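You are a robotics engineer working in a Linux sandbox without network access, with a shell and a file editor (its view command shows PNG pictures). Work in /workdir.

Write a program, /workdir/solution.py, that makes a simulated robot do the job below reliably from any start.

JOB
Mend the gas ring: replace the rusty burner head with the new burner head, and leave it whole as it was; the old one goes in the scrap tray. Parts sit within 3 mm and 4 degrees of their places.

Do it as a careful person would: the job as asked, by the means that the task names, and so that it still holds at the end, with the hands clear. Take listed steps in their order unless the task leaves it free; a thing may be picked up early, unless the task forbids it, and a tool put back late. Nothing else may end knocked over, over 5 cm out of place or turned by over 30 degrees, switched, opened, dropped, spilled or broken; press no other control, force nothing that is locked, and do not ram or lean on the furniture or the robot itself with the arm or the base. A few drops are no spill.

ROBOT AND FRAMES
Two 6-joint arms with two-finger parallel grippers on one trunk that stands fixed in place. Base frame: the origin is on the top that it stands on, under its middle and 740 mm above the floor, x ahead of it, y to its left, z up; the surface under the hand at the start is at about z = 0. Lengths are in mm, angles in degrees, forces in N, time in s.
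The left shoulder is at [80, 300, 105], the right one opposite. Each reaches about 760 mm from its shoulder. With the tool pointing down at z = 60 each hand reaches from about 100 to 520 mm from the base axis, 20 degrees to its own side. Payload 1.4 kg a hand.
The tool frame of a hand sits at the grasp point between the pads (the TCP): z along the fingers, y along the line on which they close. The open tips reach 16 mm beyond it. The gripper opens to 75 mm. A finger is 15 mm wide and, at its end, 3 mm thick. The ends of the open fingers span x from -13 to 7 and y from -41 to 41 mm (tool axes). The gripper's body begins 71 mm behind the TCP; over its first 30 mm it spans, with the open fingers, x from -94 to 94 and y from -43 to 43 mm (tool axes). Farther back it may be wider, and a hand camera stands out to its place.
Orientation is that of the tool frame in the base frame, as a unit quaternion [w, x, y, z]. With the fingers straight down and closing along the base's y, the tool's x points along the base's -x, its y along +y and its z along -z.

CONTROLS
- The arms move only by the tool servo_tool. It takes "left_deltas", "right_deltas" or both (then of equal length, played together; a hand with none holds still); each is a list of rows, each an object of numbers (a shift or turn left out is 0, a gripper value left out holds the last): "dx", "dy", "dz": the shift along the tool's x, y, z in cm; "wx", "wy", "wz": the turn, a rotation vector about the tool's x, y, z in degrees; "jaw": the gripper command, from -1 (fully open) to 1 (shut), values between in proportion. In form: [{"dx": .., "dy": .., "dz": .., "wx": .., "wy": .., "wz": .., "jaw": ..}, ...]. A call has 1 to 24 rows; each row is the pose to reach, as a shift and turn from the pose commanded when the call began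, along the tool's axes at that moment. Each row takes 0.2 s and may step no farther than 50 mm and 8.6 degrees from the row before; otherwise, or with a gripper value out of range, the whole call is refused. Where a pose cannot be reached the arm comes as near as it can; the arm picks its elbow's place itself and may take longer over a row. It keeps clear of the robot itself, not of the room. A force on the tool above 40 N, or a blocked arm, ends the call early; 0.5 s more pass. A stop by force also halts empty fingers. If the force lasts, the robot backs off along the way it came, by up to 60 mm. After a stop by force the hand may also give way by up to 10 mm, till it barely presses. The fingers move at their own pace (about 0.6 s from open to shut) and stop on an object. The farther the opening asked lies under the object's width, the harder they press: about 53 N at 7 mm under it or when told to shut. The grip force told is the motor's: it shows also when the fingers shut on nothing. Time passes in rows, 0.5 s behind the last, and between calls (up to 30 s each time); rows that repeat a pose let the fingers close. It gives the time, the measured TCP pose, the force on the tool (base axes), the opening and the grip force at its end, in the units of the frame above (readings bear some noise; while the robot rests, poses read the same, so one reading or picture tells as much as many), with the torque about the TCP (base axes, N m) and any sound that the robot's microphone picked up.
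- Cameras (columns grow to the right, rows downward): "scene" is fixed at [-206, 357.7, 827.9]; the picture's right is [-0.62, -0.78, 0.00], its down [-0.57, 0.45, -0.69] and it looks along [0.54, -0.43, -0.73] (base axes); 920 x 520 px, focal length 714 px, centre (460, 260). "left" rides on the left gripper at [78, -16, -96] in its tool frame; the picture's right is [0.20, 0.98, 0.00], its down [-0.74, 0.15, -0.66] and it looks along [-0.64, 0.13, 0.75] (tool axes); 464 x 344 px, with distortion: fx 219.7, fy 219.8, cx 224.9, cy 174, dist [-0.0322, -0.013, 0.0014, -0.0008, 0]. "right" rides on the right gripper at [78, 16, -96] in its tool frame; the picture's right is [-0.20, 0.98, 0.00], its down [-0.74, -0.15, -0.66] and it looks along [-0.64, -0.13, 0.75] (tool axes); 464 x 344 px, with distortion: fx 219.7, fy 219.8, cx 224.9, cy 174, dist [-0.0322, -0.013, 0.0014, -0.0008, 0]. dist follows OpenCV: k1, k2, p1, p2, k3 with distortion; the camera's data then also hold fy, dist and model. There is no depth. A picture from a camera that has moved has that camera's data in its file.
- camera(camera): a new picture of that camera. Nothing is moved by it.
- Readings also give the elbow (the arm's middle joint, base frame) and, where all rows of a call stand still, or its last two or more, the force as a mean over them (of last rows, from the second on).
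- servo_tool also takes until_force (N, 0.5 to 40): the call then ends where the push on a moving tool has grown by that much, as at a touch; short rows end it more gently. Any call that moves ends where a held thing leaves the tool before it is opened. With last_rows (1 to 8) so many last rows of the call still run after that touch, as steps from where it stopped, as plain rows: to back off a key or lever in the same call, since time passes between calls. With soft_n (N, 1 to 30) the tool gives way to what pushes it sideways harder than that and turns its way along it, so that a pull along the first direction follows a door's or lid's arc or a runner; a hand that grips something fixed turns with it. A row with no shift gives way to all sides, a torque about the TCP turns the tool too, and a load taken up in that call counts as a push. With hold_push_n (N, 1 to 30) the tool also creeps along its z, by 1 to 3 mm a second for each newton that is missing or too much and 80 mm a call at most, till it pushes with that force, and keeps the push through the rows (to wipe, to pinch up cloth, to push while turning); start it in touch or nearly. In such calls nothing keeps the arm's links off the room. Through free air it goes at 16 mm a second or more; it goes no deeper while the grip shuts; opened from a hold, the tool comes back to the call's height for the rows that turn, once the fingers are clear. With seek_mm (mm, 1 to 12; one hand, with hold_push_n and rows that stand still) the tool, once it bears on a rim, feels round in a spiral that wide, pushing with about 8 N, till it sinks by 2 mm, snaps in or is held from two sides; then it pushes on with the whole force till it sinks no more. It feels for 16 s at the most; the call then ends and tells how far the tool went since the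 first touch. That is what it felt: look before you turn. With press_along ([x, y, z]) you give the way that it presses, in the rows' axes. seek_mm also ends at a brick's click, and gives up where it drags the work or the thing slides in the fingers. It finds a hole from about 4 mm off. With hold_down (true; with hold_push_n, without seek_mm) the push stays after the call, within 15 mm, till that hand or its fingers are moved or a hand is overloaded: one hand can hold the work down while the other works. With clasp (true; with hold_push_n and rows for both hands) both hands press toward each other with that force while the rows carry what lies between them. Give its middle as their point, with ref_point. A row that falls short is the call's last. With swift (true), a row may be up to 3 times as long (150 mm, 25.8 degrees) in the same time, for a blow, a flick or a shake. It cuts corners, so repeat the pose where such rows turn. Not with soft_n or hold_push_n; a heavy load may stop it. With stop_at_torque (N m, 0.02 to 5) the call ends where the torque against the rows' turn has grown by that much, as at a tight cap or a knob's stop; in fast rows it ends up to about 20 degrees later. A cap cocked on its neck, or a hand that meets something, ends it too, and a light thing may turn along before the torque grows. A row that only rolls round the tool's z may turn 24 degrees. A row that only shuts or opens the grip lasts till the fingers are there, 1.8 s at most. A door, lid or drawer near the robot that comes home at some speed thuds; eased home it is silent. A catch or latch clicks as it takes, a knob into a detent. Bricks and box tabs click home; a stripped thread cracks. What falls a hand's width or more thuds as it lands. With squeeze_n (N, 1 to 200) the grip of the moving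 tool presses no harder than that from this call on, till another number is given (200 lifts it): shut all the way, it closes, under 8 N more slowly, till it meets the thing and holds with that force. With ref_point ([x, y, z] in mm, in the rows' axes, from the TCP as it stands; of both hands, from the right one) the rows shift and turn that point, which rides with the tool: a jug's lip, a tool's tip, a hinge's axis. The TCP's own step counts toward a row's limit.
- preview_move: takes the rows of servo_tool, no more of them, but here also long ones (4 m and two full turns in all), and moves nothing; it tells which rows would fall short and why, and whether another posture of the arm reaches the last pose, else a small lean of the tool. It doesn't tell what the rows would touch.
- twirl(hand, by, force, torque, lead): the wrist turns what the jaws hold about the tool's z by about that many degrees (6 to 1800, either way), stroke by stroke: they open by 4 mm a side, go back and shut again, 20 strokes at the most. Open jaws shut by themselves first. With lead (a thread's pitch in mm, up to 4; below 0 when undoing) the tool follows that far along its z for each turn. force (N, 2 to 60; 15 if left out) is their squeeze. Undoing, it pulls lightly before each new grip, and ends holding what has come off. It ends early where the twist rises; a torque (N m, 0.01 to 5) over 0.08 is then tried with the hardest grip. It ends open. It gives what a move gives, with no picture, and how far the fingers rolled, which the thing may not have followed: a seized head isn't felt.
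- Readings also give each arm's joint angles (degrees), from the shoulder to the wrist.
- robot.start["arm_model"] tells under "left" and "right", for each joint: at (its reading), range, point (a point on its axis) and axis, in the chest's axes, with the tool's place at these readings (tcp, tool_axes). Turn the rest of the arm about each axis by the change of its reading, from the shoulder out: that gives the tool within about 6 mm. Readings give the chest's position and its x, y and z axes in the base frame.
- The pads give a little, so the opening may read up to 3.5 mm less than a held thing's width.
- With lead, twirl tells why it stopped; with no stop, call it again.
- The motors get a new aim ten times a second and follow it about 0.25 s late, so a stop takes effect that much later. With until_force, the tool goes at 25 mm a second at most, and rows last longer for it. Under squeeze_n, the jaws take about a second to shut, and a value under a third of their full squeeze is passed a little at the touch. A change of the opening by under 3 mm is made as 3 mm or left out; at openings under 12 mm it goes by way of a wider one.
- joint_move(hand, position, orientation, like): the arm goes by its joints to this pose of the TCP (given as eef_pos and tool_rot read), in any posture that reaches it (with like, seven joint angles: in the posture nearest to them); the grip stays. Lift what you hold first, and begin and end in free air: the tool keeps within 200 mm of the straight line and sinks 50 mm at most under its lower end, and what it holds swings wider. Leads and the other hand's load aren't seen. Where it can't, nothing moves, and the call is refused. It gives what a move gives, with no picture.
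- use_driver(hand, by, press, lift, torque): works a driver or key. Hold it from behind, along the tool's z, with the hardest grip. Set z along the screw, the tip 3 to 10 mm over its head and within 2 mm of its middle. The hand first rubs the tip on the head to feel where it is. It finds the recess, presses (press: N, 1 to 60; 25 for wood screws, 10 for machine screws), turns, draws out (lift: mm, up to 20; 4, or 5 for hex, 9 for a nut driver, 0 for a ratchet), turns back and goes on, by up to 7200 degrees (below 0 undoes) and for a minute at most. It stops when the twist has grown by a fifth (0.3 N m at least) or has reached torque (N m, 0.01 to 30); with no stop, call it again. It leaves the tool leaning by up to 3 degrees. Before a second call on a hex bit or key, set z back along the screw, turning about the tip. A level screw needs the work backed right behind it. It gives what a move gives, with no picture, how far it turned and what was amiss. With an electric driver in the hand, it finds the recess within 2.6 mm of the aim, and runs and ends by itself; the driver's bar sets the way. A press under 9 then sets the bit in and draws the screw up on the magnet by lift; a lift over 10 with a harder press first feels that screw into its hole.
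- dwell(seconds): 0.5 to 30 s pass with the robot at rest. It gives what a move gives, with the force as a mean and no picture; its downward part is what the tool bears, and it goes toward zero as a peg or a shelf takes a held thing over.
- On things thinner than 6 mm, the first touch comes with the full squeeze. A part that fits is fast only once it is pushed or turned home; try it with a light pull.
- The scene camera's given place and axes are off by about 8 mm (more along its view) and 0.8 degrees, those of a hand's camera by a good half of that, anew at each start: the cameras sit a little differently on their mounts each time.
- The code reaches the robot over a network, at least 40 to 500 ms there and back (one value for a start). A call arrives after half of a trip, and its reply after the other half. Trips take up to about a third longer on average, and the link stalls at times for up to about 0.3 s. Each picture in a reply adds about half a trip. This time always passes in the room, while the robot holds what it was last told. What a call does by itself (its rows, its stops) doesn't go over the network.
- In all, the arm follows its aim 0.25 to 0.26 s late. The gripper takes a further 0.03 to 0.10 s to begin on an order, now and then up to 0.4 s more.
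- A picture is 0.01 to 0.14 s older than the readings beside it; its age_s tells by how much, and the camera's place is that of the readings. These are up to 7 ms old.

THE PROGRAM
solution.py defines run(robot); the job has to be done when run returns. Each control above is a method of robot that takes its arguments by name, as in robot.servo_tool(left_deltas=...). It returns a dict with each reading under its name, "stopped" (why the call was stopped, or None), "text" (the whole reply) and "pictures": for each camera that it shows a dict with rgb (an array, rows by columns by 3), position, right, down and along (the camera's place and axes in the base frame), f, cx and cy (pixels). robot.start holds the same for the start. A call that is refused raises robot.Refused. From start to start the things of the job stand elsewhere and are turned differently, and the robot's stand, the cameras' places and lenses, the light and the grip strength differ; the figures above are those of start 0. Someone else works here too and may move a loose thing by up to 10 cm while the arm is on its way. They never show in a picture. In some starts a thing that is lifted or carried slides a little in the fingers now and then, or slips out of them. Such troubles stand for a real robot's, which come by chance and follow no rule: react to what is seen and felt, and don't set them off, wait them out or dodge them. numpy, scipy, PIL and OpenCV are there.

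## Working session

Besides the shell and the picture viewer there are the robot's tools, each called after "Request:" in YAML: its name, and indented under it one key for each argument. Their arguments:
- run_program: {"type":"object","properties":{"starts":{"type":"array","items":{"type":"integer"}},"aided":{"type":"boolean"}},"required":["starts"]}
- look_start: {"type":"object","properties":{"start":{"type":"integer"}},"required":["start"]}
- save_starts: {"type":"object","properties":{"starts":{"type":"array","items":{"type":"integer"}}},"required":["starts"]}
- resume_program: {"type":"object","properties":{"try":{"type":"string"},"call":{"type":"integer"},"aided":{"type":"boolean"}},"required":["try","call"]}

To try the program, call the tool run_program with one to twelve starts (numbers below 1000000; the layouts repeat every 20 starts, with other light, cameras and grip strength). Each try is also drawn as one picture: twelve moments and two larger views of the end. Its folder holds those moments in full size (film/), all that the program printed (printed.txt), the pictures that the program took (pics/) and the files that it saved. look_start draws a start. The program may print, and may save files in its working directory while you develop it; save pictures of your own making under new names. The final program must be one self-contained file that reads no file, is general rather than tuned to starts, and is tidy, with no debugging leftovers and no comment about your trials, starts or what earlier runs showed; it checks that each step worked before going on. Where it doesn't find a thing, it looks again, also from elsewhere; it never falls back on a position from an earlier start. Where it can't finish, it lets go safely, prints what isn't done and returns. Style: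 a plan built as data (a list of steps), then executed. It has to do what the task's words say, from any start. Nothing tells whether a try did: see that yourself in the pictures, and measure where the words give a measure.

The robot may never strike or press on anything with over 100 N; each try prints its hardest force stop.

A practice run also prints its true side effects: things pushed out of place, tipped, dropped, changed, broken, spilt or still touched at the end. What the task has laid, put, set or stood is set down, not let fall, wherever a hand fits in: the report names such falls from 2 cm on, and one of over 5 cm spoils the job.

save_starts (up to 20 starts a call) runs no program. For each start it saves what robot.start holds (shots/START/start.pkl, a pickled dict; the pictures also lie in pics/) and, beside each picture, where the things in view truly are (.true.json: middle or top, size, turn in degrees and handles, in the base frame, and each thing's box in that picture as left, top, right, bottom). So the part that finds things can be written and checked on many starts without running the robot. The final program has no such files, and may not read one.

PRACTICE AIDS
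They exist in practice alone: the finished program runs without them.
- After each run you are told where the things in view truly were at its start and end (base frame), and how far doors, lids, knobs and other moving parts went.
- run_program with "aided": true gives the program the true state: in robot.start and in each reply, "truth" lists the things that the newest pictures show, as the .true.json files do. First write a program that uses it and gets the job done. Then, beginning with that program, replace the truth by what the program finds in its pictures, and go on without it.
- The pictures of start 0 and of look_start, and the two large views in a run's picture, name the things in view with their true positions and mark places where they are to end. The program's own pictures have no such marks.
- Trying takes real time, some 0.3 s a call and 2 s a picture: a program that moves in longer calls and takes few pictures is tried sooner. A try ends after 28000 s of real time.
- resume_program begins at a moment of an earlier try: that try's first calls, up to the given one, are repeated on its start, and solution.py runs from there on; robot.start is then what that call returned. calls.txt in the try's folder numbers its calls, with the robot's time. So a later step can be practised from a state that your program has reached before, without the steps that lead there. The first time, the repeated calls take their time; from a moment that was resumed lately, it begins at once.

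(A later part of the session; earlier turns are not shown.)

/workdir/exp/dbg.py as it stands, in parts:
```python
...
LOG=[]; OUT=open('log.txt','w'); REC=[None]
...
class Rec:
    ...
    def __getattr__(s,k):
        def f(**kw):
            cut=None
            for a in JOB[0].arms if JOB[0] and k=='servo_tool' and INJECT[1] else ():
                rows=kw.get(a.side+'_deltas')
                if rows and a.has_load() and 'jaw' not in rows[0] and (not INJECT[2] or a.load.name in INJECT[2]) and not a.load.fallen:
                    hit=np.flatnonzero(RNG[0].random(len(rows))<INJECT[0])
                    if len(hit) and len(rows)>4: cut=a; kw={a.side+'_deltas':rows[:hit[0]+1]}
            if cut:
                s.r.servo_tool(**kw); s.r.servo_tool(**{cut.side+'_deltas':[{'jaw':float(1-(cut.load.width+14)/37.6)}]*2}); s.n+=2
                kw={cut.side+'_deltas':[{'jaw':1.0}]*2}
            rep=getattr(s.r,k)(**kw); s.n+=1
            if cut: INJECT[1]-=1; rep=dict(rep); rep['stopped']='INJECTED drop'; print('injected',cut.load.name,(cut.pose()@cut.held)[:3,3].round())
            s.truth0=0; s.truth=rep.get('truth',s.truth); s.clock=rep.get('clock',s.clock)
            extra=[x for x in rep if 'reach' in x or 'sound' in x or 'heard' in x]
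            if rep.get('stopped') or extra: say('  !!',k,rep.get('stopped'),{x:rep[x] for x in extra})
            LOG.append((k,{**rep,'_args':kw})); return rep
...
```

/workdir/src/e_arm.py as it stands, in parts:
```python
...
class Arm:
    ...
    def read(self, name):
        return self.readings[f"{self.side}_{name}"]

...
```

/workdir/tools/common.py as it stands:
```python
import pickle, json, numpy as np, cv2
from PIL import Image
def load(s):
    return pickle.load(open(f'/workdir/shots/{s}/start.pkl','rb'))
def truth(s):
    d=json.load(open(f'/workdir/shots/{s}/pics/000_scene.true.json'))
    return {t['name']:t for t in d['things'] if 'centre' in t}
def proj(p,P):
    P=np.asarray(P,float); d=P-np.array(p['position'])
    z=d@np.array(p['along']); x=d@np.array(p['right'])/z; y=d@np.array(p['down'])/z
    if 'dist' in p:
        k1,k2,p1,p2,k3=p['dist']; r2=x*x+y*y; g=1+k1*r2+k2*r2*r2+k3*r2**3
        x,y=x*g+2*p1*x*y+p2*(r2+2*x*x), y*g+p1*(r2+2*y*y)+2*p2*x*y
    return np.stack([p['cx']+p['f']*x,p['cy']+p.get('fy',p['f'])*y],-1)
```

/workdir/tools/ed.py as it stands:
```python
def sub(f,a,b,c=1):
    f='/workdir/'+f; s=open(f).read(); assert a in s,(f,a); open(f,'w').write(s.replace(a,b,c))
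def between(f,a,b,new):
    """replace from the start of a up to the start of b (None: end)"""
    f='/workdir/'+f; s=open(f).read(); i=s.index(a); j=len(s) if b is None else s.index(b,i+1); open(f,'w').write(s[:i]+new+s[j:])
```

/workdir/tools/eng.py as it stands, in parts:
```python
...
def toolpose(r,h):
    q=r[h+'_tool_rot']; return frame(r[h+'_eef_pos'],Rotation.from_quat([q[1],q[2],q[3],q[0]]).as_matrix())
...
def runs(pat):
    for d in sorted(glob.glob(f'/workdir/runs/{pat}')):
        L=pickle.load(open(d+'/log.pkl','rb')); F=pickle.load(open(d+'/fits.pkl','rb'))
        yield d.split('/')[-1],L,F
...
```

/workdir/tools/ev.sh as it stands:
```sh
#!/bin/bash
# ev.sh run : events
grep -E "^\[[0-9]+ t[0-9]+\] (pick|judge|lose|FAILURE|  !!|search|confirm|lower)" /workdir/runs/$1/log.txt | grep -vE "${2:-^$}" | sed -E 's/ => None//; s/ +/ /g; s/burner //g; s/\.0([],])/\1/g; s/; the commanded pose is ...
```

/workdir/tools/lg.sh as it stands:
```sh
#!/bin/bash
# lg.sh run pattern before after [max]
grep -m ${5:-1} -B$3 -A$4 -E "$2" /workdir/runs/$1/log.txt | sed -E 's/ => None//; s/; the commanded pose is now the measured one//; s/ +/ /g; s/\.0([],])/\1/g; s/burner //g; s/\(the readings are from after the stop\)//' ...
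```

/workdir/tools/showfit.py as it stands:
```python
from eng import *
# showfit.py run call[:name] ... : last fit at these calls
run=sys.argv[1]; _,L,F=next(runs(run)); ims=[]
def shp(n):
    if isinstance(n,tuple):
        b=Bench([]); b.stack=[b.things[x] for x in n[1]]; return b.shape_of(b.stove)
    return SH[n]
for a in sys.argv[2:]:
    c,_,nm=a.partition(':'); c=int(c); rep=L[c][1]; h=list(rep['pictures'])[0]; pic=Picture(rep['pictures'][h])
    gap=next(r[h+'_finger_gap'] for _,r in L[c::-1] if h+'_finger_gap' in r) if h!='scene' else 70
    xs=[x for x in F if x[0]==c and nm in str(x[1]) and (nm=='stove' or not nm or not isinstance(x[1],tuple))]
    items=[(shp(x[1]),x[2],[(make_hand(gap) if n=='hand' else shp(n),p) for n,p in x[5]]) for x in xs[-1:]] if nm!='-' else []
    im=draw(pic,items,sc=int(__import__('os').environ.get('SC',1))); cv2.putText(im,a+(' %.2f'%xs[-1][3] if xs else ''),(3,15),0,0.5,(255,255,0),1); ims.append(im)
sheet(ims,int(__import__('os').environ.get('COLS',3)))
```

```bash
cd /workdir && tools/ev.sh 014_start29 "lower" | sed -n 3,60p; echo; W=230 tools/lg.sh 014_start29 "FAILURE in line_up the burner cap" 12 4
```

```text
[41 t64] pick cap None => left 
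[45 t69] !! servo_tool INJECTED drop {}
[45 t69] FAILURE in go the left arm was stopped: INJECTED drop
[45 t69] lose cap [253.3 129.6 116.4] yaw74.9 tilt0.7 
[52 t81] judge cap [266.6 122.1 112.2] yaw33.1 tilt71.5 FALLEN miss [258.1 128.2 115.7] truth [250, 134, 112] yaw -104.0 tilt 0 z [101, 123]
[52 t81] confirm cap [253.9 131.3 99.9] yaw-0.0 tilt0.7 => True 
[52 t81] search cap 
[56 t112] lose cap [266.6 122.1 112.2] yaw51.6 tilt71.5 
[56 t112] FAILURE in line_up the cap was not where it had been
[62 t127] judge cap [266.1 121.4 111.8] yaw31.0 tilt71.3 FALLEN miss [257.9 127.8 115.3] truth [250, 134, 112] yaw -104.0 tilt 0 z [101, 123]
[62 t127] confirm cap [258.8 129.5 100.9] yaw0.1 tilt0.9 => True 
[62 t127] search cap 
[66 t157] lose cap [266.1 121.4 111.8] yaw41.7 tilt71.3 
[66 t157] FAILURE in line_up the cap was not where it had been
[72 t170] judge cap [264. 123.1 115.7] yaw13.6 tilt73.4 FALLEN miss [255.3 129.2 118.8] truth [250, 134, 112] yaw -104.0 tilt 0 z [101, 123]
[72 t170] confirm cap [257.1 127.9 100. ] yaw0.0 tilt0.7 => True 
[72 t170] search cap 
[76 t202] lose cap [264. 123.1 115.7] yaw39.4 tilt73.4 
[76 t202] FAILURE in line_up the cap was not where it had been
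[82 t216] judge cap [265.9 122.8 113.5] yaw33.5 tilt71.4 FALLEN miss [257.4 128.8 117. ] truth [250, 134, 112] yaw -104.0 tilt 0 z [101, 123]
[82 t216] confirm cap [257.6 127.6 100.2] yaw-0.0 tilt1.5 => True 
[82 t216] search cap 
[86 t247] lose cap [265.9 122.8 113.5] yaw37.3 tilt71.4 
[86 t247] FAILURE in line_up the cap was not where it had been
[92 t260] judge cap [256.1 127.4 101.9] yaw-0.2 tilt1.3 FALLEN miss [256.2 127.6 112.9] truth [250, 134, 112] yaw -104.0 tilt 0 z [101, 123]
[92 t260] confirm cap [256.4 128.3 100.6] yaw0.1 tilt0.6 => True 
[92 t260] search cap 
[107 t292] pick cap None => left 
[121 t308] judge cap [ 171.8 -134.4 4.3] yaw37.3 tilt1.0 standing miss [ 171.8 -134.2 15.3] truth [170, -125, 11] yaw -116.0 tilt 0 z [0, 22]
[137 t325] pick flame ring None => left 
[141 t330] !! servo_tool INJECTED drop {}
[141 t330] FAILURE in go the left arm was stopped: INJECTED drop
[141 t330] lose flame ring [262.3 226.3 84.1] yaw67.5 tilt0.8 
[148 t343] judge flame ring [284.6 291.8 17.9] yaw-0.2 tilt172.8 FALLEN miss [285.2 292.4 10.4] truth [278, 296, 12] yaw 90.0 tilt 174 z [-2, 25]
[148 t343] confirm flame ring [283.5 292.5 19.2] yaw104.0 tilt174.1 => True 
[148 t343] search flame ring 
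[164 t389] pick flame ring None => left 
[179 t408] judge flame ring [207.2 469. 14.1] yaw7.1 tilt178.8 FALLEN miss [207.1 469. 6.6] truth [203, 473, 8] yaw 130.0 tilt 180 z [0, 15]
[181 t430] !! servo_tool None {'left hand out of reach, approached as far as the arm can': "row 9 (row 9: the arm would meet the robot's body; short by 5.0 mm and 5.0 degrees)"}
[184 t441] !! servo_tool None {'left hand out of reach, approached as far as the arm can': "row 1 (row 1: the arm would meet the robot's body; short by 5.0 mm and 5.0 degrees)"}
[185 t441] !! servo_tool None {'left hand out of reach, approached as far as the arm can': "row 1 (row 1: the arm would meet the robot's body; short by 1.0 mm and 6.0 degrees)"}
[186 t442] !! servo_tool None {'left hand out of reach, approached as far as the arm can': "row 1 (row 1: the arm would meet the robot's body; short by 1.0 mm and 6.0 degrees)"}
[187 t443] !! servo_tool None {'left hand out of reach, approached as far as the arm can': "row 1 (row 1: the arm would meet the robot's body; short by 1.0 mm and 6.0 degrees)"}
[188 t444] !! servo_tool None {'left hand out of reach, approached as far as the arm can': "row 1 (row 1: the arm would meet the robot's body; short by 1.0 mm and 6.0 degrees)"}
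[190 t445] !! servo_tool None {'left hand out of reach, approached as far as the arm can': "row 1 (row 1: the arm would meet the robot's body; short by 6.0 mm and 5.0 degrees)"}
[191 t446] !! servo_tool None {'left hand out of reach, approached as far as the arm can': "row 1 (row 1: the arm would meet the robot's body; short by 1.0 mm and 6.0 degrees)"}
[192 t446] !! servo_tool None {'left hand out of reach, approached as far as the arm can': "row 1 (row 1: the arm would meet the robot's body; short by 1.0 mm and 6.0 degrees)"}
[193 t447] !! servo_tool None {'left hand out of reach, approached as far as the arm can': "row 1 (row 1: the arm would meet the robot's body; short by 1.0 mm and 6.0 degrees)"}
[194 t448] !! servo_tool None {'left hand out of reach, approached as far as the arm can': "row 1 (row 1: the arm would meet the robot's body; short by 1.0 mm and 6.0 degrees)"}
[196 t449] !! servo_tool None {'left hand out of reach, approached as far as the arm can': "row 1 (row 1: the arm would meet the robot's body; short by 6.0 mm and 5.0 degrees)"}
[197 t450] !! servo_tool None {'left hand out of reach, approached as far as the arm can': "row 1 (row 1: the arm would meet the robot's body; short by 1.0 mm and 6.0 degrees)"}
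[198 t450] !! servo_tool None {'left hand out of reach, approached as far as the arm can': "row 1 (row 1: the arm would meet the robot's body; short by 2.0 mm and 6.0 degrees)"}
[199 t451] !! servo_tool None {'left hand out of reach, approached as far as the arm can': "row 1 (row 1: the arm would meet the robot's body; short by 1.0 mm and 6.0 degrees)"}
[200 t452] !! servo_tool None {'left hand out of reach, approached as far as the arm can': "row 1 (row 1: the arm would meet the robot's body; short by 2.0 mm and 6.0 degrees)"}
[202 t453] !! servo_tool None {'left hand out of reach, approached as far as the arm can': "row 1 (row 1: the arm would meet the robot's body; short by 7.0 mm and 5.0 degrees)"}
[203 t454] !! servo_tool None {'left hand out of reach, approached as far as the arm can': "row 1 (row 1: the arm would meet the robot's body; short by 2.0 mm and 6.0 degrees)"}
[204 t454] !! servo_tool None {'left hand out of reach, approached as far as the arm can': "row 1 (row 1: the arm would meet the robot's body; short by 2.0 mm and 6.0 degrees)"}
[205 t455] !! servo_tool None {'left hand out of reach, approached as far as the arm can': "row 1 (row 1: the arm would meet the robot's body; short by 1.0 mm and 6.0 degrees)"}

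[50 t74] spot left cap => Fit(0.68 n87 w27) 
[51 t81] go left [235.1 147.8 156.1] yaw139.0 tilt168.0 at [233.5 146.7 156.7] F[-0.4, -0.8, 0.5] gap 74.2
[52 t81] recognise left gas ring => True Fit(0.70 n579 w61) [260.6 93.8 0. ] yaw73.1 tilt0.0 resid [-0.1 -0.3 -0.3 -0.2 -0.1 0.1] truth [264, 97, 39] yaw -107.0 tilt 0 z [0, 78]
[52 t81] spot left cap => Fit(0.62 n81 w19) 
[52 t81] judge cap [266.6 122.1 112.2] yaw33.1 tilt71.5 FALLEN miss [258.1 128.2 115.7] truth [250, 134, 112] yaw -104.0 tilt 0 z [101, 123]
[52 t81] confirm cap [253.9 131.3 99.9] yaw-0.0 tilt0.7 => True 
[52 t81] search cap 
[52 t81] next_leg cap None left,right => Leg(7.6 left lean 10 -> [ 124. -109.] tilt 0) 
[53 t108] jaws 50 => 50.20 at [236.8 144. 158.1] F[0.1, 0.8, 0.3] gap 50.2
[55 t112] go left [214.1 164.5 146.3] yaw-178.2 tilt117.8 at [215.8 165. 147.4] F[0.7, -0.2, -0.8] gap 50.2
[56 t112] recognise left cap => False Fit(0.40 n49 w5) [266.6 122.1 112.2] yaw51.6 tilt71.5 resid [-10. 13.5 -7.1 0.1 0.8 -0. ] truth [250, 134, 112] yaw -104.0 tilt 0 z [101, 123]
[56 t112] lose cap [266.6 122.1 112.2] yaw51.6 tilt71.5 
[56 t112] FAILURE in line_up the cap was not where it had been
[57 t114] jaws 75 => 74.20 at [216.1 165.3 147.4] F[-0.1, -0.9, 0.6] gap 74.2
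[59 t118] go left [245.1 118.1 211. ] yaw-174.7 tilt164.3 at [245.1 119.3 211.7] F[-1, 0.7, -0.8] gap 74.2
[60 t118] spot left cap => Fit(0.74 n85 w23) 
[61 t127] go left [239.8 145.8 156.1] yaw139.3 tilt168.0 at [238.8 145.6 155.8] F[0, -0.8, 0.7] gap 74.2
```

```bash
cd /workdir && export OMP_NUM_THREADS=1 OPENBLAS_NUM_THREADS=1 && python tools/showfit.py 014_start29 50:- 52:- 56:cap 60:- 62:- 92:- ; W=230 tools/lg.sh 014_start29 "judge flame ring \[284" 0 24; tools/ev.sh 014_start30 "lower|servo_tool None" | tail -22
```

```text
[148 t343] judge flame ring [284.6 291.8 17.9] yaw-0.2 tilt172.8 FALLEN miss [285.2 292.4 10.4] truth [278, 296, 12] yaw 90.0 tilt 174 z [-2, 25]
[148 t343] confirm flame ring [283.5 292.5 19.2] yaw104.0 tilt174.1 => True 
[148 t343] search flame ring 
[148 t343] next_leg flame ring None left,right => Leg(31.2 left lean 150 -> [530.2 306.2] tilt 100) 
[149 t358] jaws 50 => 49.40 at [257.7 293.6 95.1] F[0.6, 0.1, -0.2] gap 49.4
[150 t364] go left [238.3 304.8 91.2] yaw-71.3 tilt152.0 at [241.2 304.8 91.3] F[0.4, 0.5, -0.1] gap 49.4
[151 t364] recognise left flame ring => True Fit(0.83 n170 w66) [279.6 292.7 17.5] yaw-67.4 tilt175.5 resid [ 0. -0. 0. 0. -0. 0.1] truth [278, 296, 12] yaw 90.0 tilt 174 z [-2, 25]
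[151 t364] next_leg flame ring None left => Leg(28.7 left lean 140 -> [522.2 447.9] tilt 100) 
[152 t371] jaws 28 => 27.50 at [240.9 305.5 91.4] F[1.1, 0.6, -0.2] gap 27.5
[154 t380] go left [238.6 287.2 43.2] yaw129.8 tilt142.6 at [237.8 286.7 75.6] F[0.3, -0.4, 0.7] gap 27.5
[155 t381] settle [238.6 287.2 43.2] yaw129.8 tilt142.6 1.50 => 1.32 
[156 t381] recognise left flame ring => True Fit(0.70 n171 w24) [282.2 290.6 18.4] yaw-67.6 tilt174.8 resid [ 0. 0. 0. 0. 0. -0.1] truth [278, 296, 12] yaw 90.0 tilt 174 z [-2, 25]
[156 t381] line_up flame ring None => left,[ 4.6 32.8 -5.1] yaw160.0 tilt40.0 
[160 t386] settle [253.3 273.7 20.6] yaw128.0 tilt139.8 1.00 3 => 0.70 
[161 t387] jaws 0 => 15.40 at [253.4 273. 21.2] F[-0.1, -1, 0.9] gap 15.4
[164 t389] measure_load left Fit(0.58 n122 w13) [276.2 288.7 31.8] yaw-67.3 tilt175.6 held [-1.3 32.2 8.3] gap 15.4 truth [270, 294, 24] yaw 91.0 tilt 175 z [12, 37]
[164 t389] pick flame ring None => left 
[164 t389] onward left None => Leg(25.9 left lean 140 -> [208. 466.8] tilt 179) 
[166 t396] go left [195.9 436.2 56. ] yaw169.2 tilt139.9 at [198.9 434.7 72.2] F[1, 0, -0.3] gap 15.0
[167 t396] measure_load left Fit(0.49 n163 w24) [211.2 465. 65.7] yaw-30.2 tilt177.4 held [-0.7 32. 9.4] gap 15.0 truth [207, 468, 58] yaw 129.0 tilt 176 z [47, 69]
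[167 t396] is_bare left [208. 467. 8.3] 50.00 => True 
[170 t399] settle [196. 436.4 36. ] yaw168.8 tilt141.7 2 => 0.36 
[173 t402] lower left [208. 466.8 15.8] yaw-30.2 tilt178.7 => 0.18 at [196.2 439. 22.1] F[-0.2, 0.3, 0.2] gap 15.0
[174 t403] jaws 21.00 => 21.10 at [197.5 441.3 22.9] F[0, 0, -0.8] gap 21.1
[175 t404] settle [192.5 441.9 29.1] yaw168.4 tilt141.4 3 => 1.78 
[231 t431] search rusty head 
[242 t448] pick rusty head scrap tray => right 
[260 t471] judge rusty head [ 424. -309.9 5.3] yaw-6.1 tilt0.6 FALLEN miss [ 423.9 -309.8 21.8] truth [417, -308, 21] yaw 11.0 tilt 0 z [4, 37]
[275 t494] pick new head gas ring => left 
[292 t517] judge new head [367.5 101.5 63.5] yaw92.0 tilt0.1 seated miss [-0.6 -0. 1.5 -0.1 -0. 0. ] truth [369, 96, 79] yaw 146.0 tilt 0 z [62, 95]
[308 t540] pick flame ring gas ring => left 
[320 t558] FAILURE in put the flame ring did not go down to its place
[335 t579] judge flame ring [531.3 311.8 1.1] yaw91.4 tilt0.6 standing miss [531.3 311.8 8.6] truth [530, 309, 8] yaw -44.0 tilt 0 z [0, 15]
[349 t595] pick flame ring gas ring => left 
[366 t618] judge flame ring [370.5 97.3 87.1] yaw91.7 tilt0.7 seated miss [-0.3 0.4 1.1 -0.2 -0.7 0. ] truth [369, 96, 94] yaw -41.0 tilt 0 z [86, 101]
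[377 t634] pick cap gas ring => left 
[379 t639] !! servo_tool stopped in row 10 (left hand): the held thing left the tool {'heard': 'thud'}
[379 t639] FAILURE in go the left arm was stopped: stopped in row 10 (left hand): the held thing left the tool
[379 t639] lose cap [289.7 297.4 78. ] yaw81.6 tilt0.2 
[386 t652] judge cap [278.9 320.8 -2.1] yaw-0.1 tilt0.9 standing miss [278.7 320.8 8.9] truth [276, 318, 11] yaw -93.0 tilt 0 z [0, 22]
[386 t652] confirm cap [278.7 321.7 -1.4] yaw0.0 tilt1.0 => True 
[386 t652] search cap 
[386 t652] FAILURE in next_leg no hand has the room and reach to move the cap
[386 t652] FAILURE in next_leg no hand has the room and reach to move the cap
[386 t652] FAILURE in next_leg no hand has the room and reach to move the cap
[386 t652] FAILURE in next_leg no hand has the room and reach to move the cap
[386 t652] FAILURE in next_leg no hand has the room and reach to move the capTraceback (most recent call last):
  File "/workdir/tools/showfit.py", line 9, in <module>
    c,_,nm=a.partition(':'); c=int(c); rep=L[c][1]; h=list(rep['pictures'])[0]; pic=Picture(rep['pictures'][h])
                                                      ~~~~~~~~~~~~~~~~~~~~~^^^
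IndexError: list index out of range
```

View /tmp/a.png

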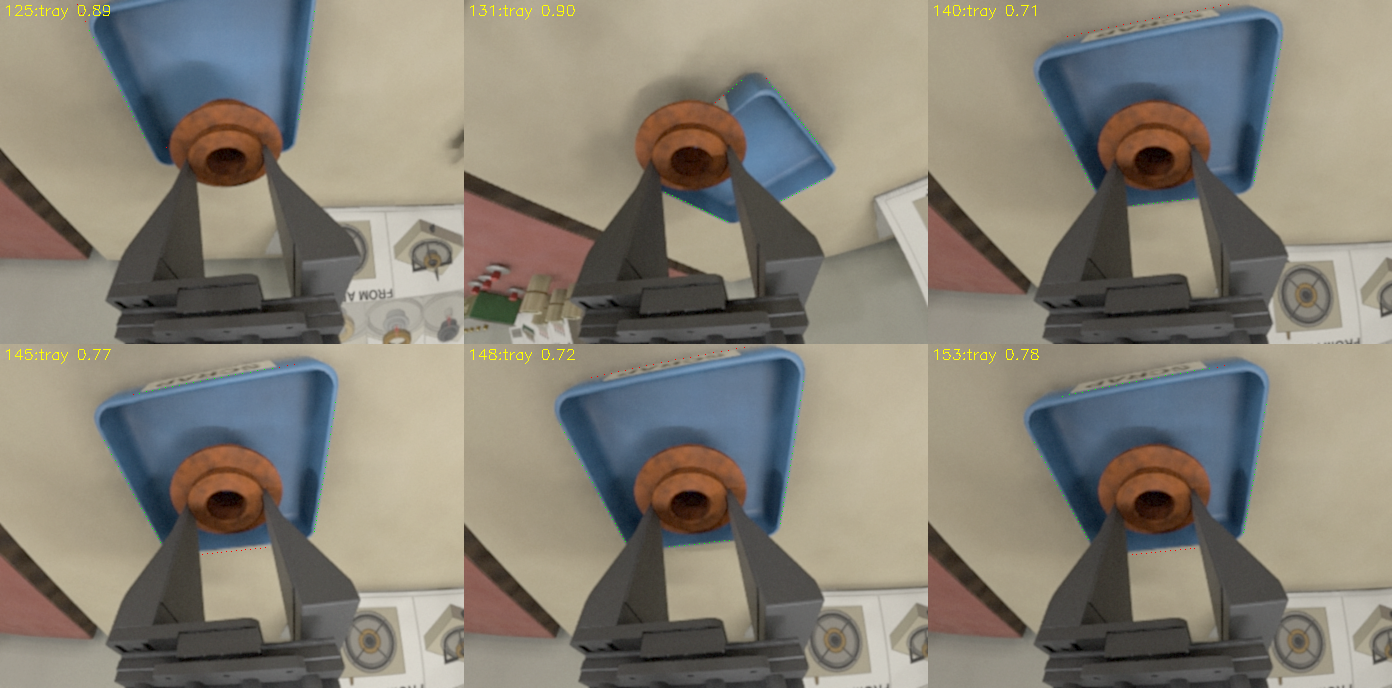

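```bash
cd /workdir && export OMP_NUM_THREADS=1 OPENBLAS_NUM_THREADS=1 && python - <<'E'
import sys; sys.path.insert(0,'tools')
from ed import *
sub('exp/dbg.py',"; s.n+=2\n","; s.n+=2; LOG.extend([('x',{})]*2)\n")
E
python tools/showfit.py 014_start29 48:- 50:- 54:cap 58:- 60:- 90:- ; W=230 tools/lg.sh 014_start30 "FAILURE in put the flame ring did not" 22 2
```

```text
[292 t517] carry new head gas ring 
[292 t517] next_leg flame ring gas ring left,right => Leg(1.8 left lean 8 -> gas ring tilt 0) 
[293 t520] jaws 50 => 50.00 at [367.6 98.8 141.9] F[-0.1, 0.5, -0.7] gap 50.0
[294 t524] go left [530.4 343.2 61.7] yaw-178.7 tilt172.0 at [531.4 343.1 138.4] F[3.3, -0.1, 1.4] gap 50.0
[295 t524] recognise left flame ring => True Fit(0.92 n142 w54) [528.1 314.3 0. ] yaw91.4 tilt0.0 resid [ 0.1 1.1 1.9 0. -0.6 -0.1] truth [529, 311, 8] yaw -48.0 tilt 0 z [0, 15]
[295 t524] next_leg flame ring gas ring left => Leg(1.6 left lean 8 -> gas ring tilt 0) 
[296 t526] jaws 28 => 28.00 at [530.9 342.8 135.8] F[0.1, -0.2, 0.6] gap 28.0
[300 t532] settle [526.5 346.6 39.7] yaw-178.3 tilt172.0 1.50 => 1.15 
[301 t532] recognise left flame ring => True Fit(0.87 n162 w100) [529.9 311.4 0. ] yaw91.4 tilt0.0 resid [ 0.3 0.7 1.3 -0.3 -0.8 0.1] truth [529, 311, 8] yaw -48.0 tilt 0 z [0, 15]
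[301 t532] line_up flame ring gas ring => left,[32.4 0.9 25.2] yaw90.3 tilt172.0 
[305 t537] settle [528.2 343.7 22.7] yaw-178.3 tilt172.0 1.00 3 => 3.01 
[306 t539] jaws 0 => 16.00 at [527. 342. 19.6] F[-0.9, -0.7, -0.1] gap 16.0
[308 t540] measure_load left Fit(0.86 n138 w91) [530.2 310.5 15.7] yaw91.4 tilt0.1 held [ -1.2 -32.1 18.8] gap 16.0 truth [530, 310, 23] yaw -44.0 tilt 1 z [15, 32]
[308 t540] pick flame ring gas ring => left 
[308 t540] onward left gas ring => Leg(0.9 left lean 7 -> gas ring tilt 0) 
[310 t547] go left [362.7 133.9 139.7] yaw-177.8 tilt172.7 at [363.6 133.7 141.4] F[1, -1.2, 0] gap 16.0
[311 t547] measure_load left Fit(0.87 n138 w87) [368.6 102. 122.7] yaw91.9 tilt0.5 held [ -1.2 -32.1 18.8] gap 16.0 truth [369, 99, 131] yaw -44.0 tilt 0 z [123, 139]
[311 t547] recognise left gas ring => True Fit(0.76 n384 w73) [370.2 98.5 0. ] yaw91.8 tilt0.0 resid [-0. -0.1 -0.3 -0.1 -0. -0.1] truth [381, 97, 39] yaw -88.0 tilt 0 z [0, 78]
[315 t552] settle [365.5 130.3 121.7] yaw-177.9 tilt172.7 => 1.15 
[316 t552] measure_load left Fit(0.88 n138 w91) [370.2 98.7 101.8] yaw91.8 tilt0.4 held [ -1.2 -32.1 18.8] gap 16.0 truth [369, 96, 108] yaw -44.0 tilt 1 z [100, 117]
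[316 t552] recognise left gas ring => True Fit(0.74 n394 w115) [370.4 98.7 0. ] yaw91.8 tilt0.0 resid [-0. 0. -0.1 0.1 0. -0. ] truth [381, 97, 39] yaw -88.0 tilt 0 z [0, 78]
[319 t557] lower left [370.4 98.7 86. ] yaw91.8 tilt0.0 => 6.01 at [365.1 130.8 112.2] F[-0.7, -0.4, -1.9] gap 16.0
[320 t558] FAILURE in put the flame ring did not go down to its place
[320 t558] onward left None => Leg(3.3 left lean 7 -> [532. 311.] tilt 0) 
[321 t562] go left [527.5 342.8 53.7] yaw-178.4 tilt172.7 at [526. 340.3 137.1] F[-3.3, -0.4, -2.7] gap 16.0
```

View /tmp/a.png

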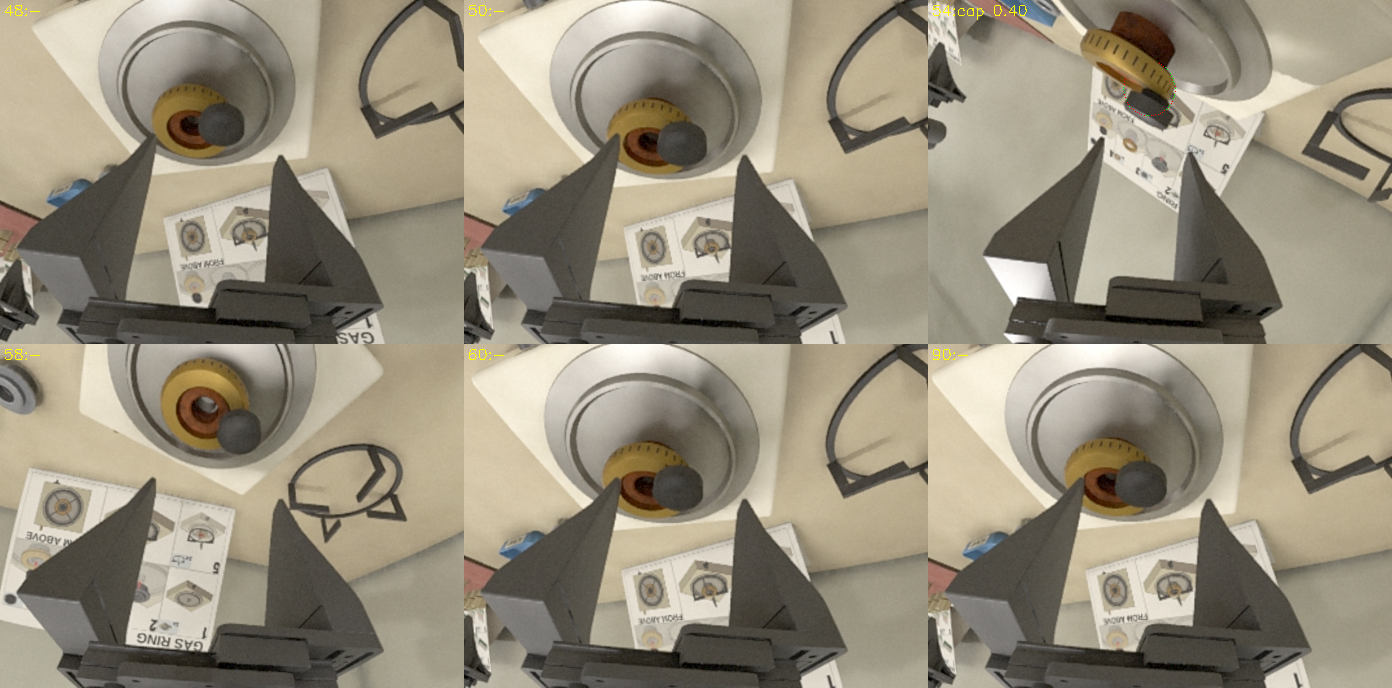

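```bash
cd /workdir && export OMP_NUM_THREADS=1 OPENBLAS_NUM_THREADS=1 && cat > tools/pickz.py <<'E'
from eng import *
import re
for run,L,F in runs(sys.argv[1]):
    lines=open(f'/workdir/runs/{run}/log.txt').read().split('\n'); off=0
    for i,l in enumerate(lines):
        if 'INJECTED drop {}' in l and not any(k=='x' for k,_ in L): off+=2
        if '] line_up' in l and 'settle' in lines[i+1]:
            a=int(l[1:].split()[0])-off; b=int(lines[i+1][1:].split()[0])-off
            h='left' if '=> left' in l else 'right'
            p0=next(np.array(r[h+'_eef_pos']) for _,r in L[a::-1] if h+'_eef_pos' in r)
            cmd=np.zeros(3); s=''
            T=next(toolpose(r,h) for _,r in L[a::-1] if h+'_eef_pos' in r)
            for k in range(a+1,b+1):
                r=L[k][1]; d=r['_args'][h+'_deltas'][-1]; d=T[:3,:3]@np.array([d['dx'],d['dy'],d['dz']])*10
                if k==a+1: goal=p0+d
                e=np.array(r[h+'_eef_pos'])-goal; s+=' %.1f/%.1f'%(np.hypot(*e[:2]),e[2])
            print(run[-7:],l.split('line_up ')[1][:12],h[0],'r%.0f'%np.hypot(goal[0]-80,abs(goal[1]-(300 if h=='left' else -300))),s)
E
python tools/pickz.py '014*[01]' | cut -c1-90
```

```text
start30 pan support  l r312  1.0/0.4 0.2/-1.0 0.3/-0.5
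start30 burner cap N l r352  0.7/0.4
start30 flame ring N l r344  0.6/1.4 0.3/1.6 0.4/1.6 0.2/1.4
start30 rusty burner r r485  0.5/1.0
start30 rusty burner r r329  1.0/-1.1 0.6/-0.4
start30 rusty burner r r276  1.1/2.3 0.0/0.9
start30 rusty burner r r262  1.0/2.0 0.7/0.0
start30 rusty burner r r194  0.3/-1.5 1.1/-0.6 1.2/-0.4 0.6/0.3
start30 rusty burner r r186  0.5/-0.3
start30 rusty burner r r185  0.4/-0.4
start30 new burner h l r302  0.8/1.7 0.1/1.0 0.2/0.8
start30 flame ring g l r450  1.7/-1.2 0.1/-1.3 1.8/4.9 1.1/-2.8
start30 flame ring g l r451  0.4/3.2 0.5/0.4
start30 burner cap g l r210  0.2/1.0
start31 pan support  l r264  0.5/-0.2 0.1/-0.3 0.0/-0.3 0.5/0.2
start31 burner cap N l r297  1.2/0.9 0.7/1.0
start31 flame ring N r r441  0.9/1.7 1.0/1.3 0.7/1.2 0.7/1.2
start31 rusty burner r r449  0.5/0.8
start31 rusty burner r r290  0.9/1.0 0.6/-0.8
start31 new burner h l r444  0.8/0.3
start31 flame ring g r r378  1.0/0.7 0.7/-2.0 0.2/-1.3 0.4/-0.5
start31 burner cap g l r223  1.7/1.6 0.6/-0.2 0.8/-0.7 0.6/0.2
start31 pan support  l r292  0.1/-0.9 1.0/-0.8 0.2/-0.7 0.3/-0.7
```

```bash
cd /workdir && grep -v "servo_tool None" runs/014_start29/log.txt | sed -n '/^\[179 /,/^\[190 /p' | sed -E 's/ => None//; s/ +/ /g' | cut -c1-200 | tail -12; python - <<'E'
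import pickle,numpy as np
L=pickle.load(open('/workdir/runs/014_start29/log.pkl','rb'))
m=L[0][1]['arm_model']['left']
for k in m: print(k,np.round(np.array(m[k],float),2).tolist())
for i in (177,180): print({k:v for k,v in L[i][1].items() if k.startswith('left') and ('joint' in k or 'pos' in k or 'elbow' in k)})
E
grep -h "would meet" runs/0{08,09,13,14}*/log.txt | wc -l;  grep -c "out of reach" runs/0{13,14}*/log.txt
```

```text
[179 t408] put Leg(25.9 left lean 140 -> [208. 466.8] tilt 179) 
[179 t408] carry flame ring None 
[179 t408] next_leg flame ring None left,right => Leg(19.7 left lean 140 -> [201.4 470.5] tilt 90) 
[180 t428] jaws 50 => 50.20 at [173.4 445. 56.1] F[0.8, 0.0, 0.3] gap 50.2
[181 t430] go left [180.8 426.6 58.4] yaw-83.8 tilt140.3 at [188.2 455.4 49.4] F[0.1, 0.4, 0.2] gap 50.2
[182 t430] recognise left flame ring => True Fit(0.69 n208 w39) [208.8 470. 16. ] yaw7.1 tilt179.2 resid [-0. -0. 0. 0. -0. 0.] truth [203.0, 473.0, 8.0] yaw 130.0 tilt 180 z [0.0, 15.0]
[182 t430] next_leg flame ring None left => Leg(19.7 left lean 140 -> [201.4 470.5] tilt 90) 
[183 t440] jaws 28 => 28.20 at [188.1 455.4 49.4] F[-0.3, -0.1, 0.2] gap 28.2
[184 t441] go left [180.1 441.3 42.9] yaw-83.5 tilt139.9 at [188.1 455.4 49.4] F[-0.2, -0.5, -0.3] gap 28.2
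[188 t444] settle [180.1 441.3 42.9] yaw-83.5 tilt139.9 1.50 => 69.99 
[189 t444] recognise left flame ring => True Fit(0.70 n202 w39) [208.8 470.1 15.9] yaw7.1 tilt179.3 resid [ 0. 0. 0. -0. 0. -0.] truth [203.0, 473.0, 8.0] yaw 130.0 tilt 180 z [0.0, 15.0]
[190 t445] go left [180.1 441.3 42.8] yaw-83.4 tilt139.9 at [188.1 455.4 49.4] F[0.6, 0.3, -0.5] gap 28.2
at [0.36, 25.68, 0.0, 77.78, 78.1, 89.69, 0.26]
range [[-148.0, 173.0], [-88.0, 118.0], [0.0, 0.0], [2.0, 175.0], [-88.0, 88.0], [2.0, 178.0], [-118.0, 118.0]]
point [[60.0, 300.0, -40.9], [80.0, 299.8, 0.0], [80.0, 299.8, 0.0], [194.4, 299.1, 238.0], [446.6, 297.5, 239.3], [484.1, 297.3, 164.2], [443.6, 297.4, 130.0]]
axis [[0.0, 0.0, -1.0], [0.01, 1.0, 0.0], [0.0, 0.0, 0.0], [0.01, 1.0, 0.0], [0.01, 1.0, 0.0], [1.0, -0.01, -0.03], [0.03, 0.01, 1.0]]
slides [0.0, 0.0, 0.0, 0.0, 0.0, 0.0, 0.0]
tcp [396.1, 296.8, 0.3]
tool_axes [[-1.0, 0.0, 0.03], [0.0, 1.0, -0.01], [-0.03, -0.01, -1.0]]
{'left_eef_pos': [180.1, 455.0, 45.0], 'left_joint angles': [-60.3, -43.6, 0.0, 154.9, 33.6, 73.2, -29.7], 'left_elbow': [-20.1, 159.1, 296.1], "left joints allow a turn about the tool's z of": [90.0, 0.0]}
{'left_eef_pos': [180.0, 455.0, 45.0], 'left_joint angles': [-60.3, -43.6, 0.0, 154.9, 33.6, 73.2, -29.7], 'left_elbow': [-20.1, 159.1, 296.1], "left joints allow a turn about the tool's z of": [90.0, 0.0]}
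215
runs/013_start16/log.txt:0
runs/013_start17/log.txt:0
runs/013_start19/log.txt:0
runs/014_start28/log.txt:1
runs/014_start29/log.txt:109
runs/014_start30/log.txt:0
runs/014_start31/log.txt:0
```

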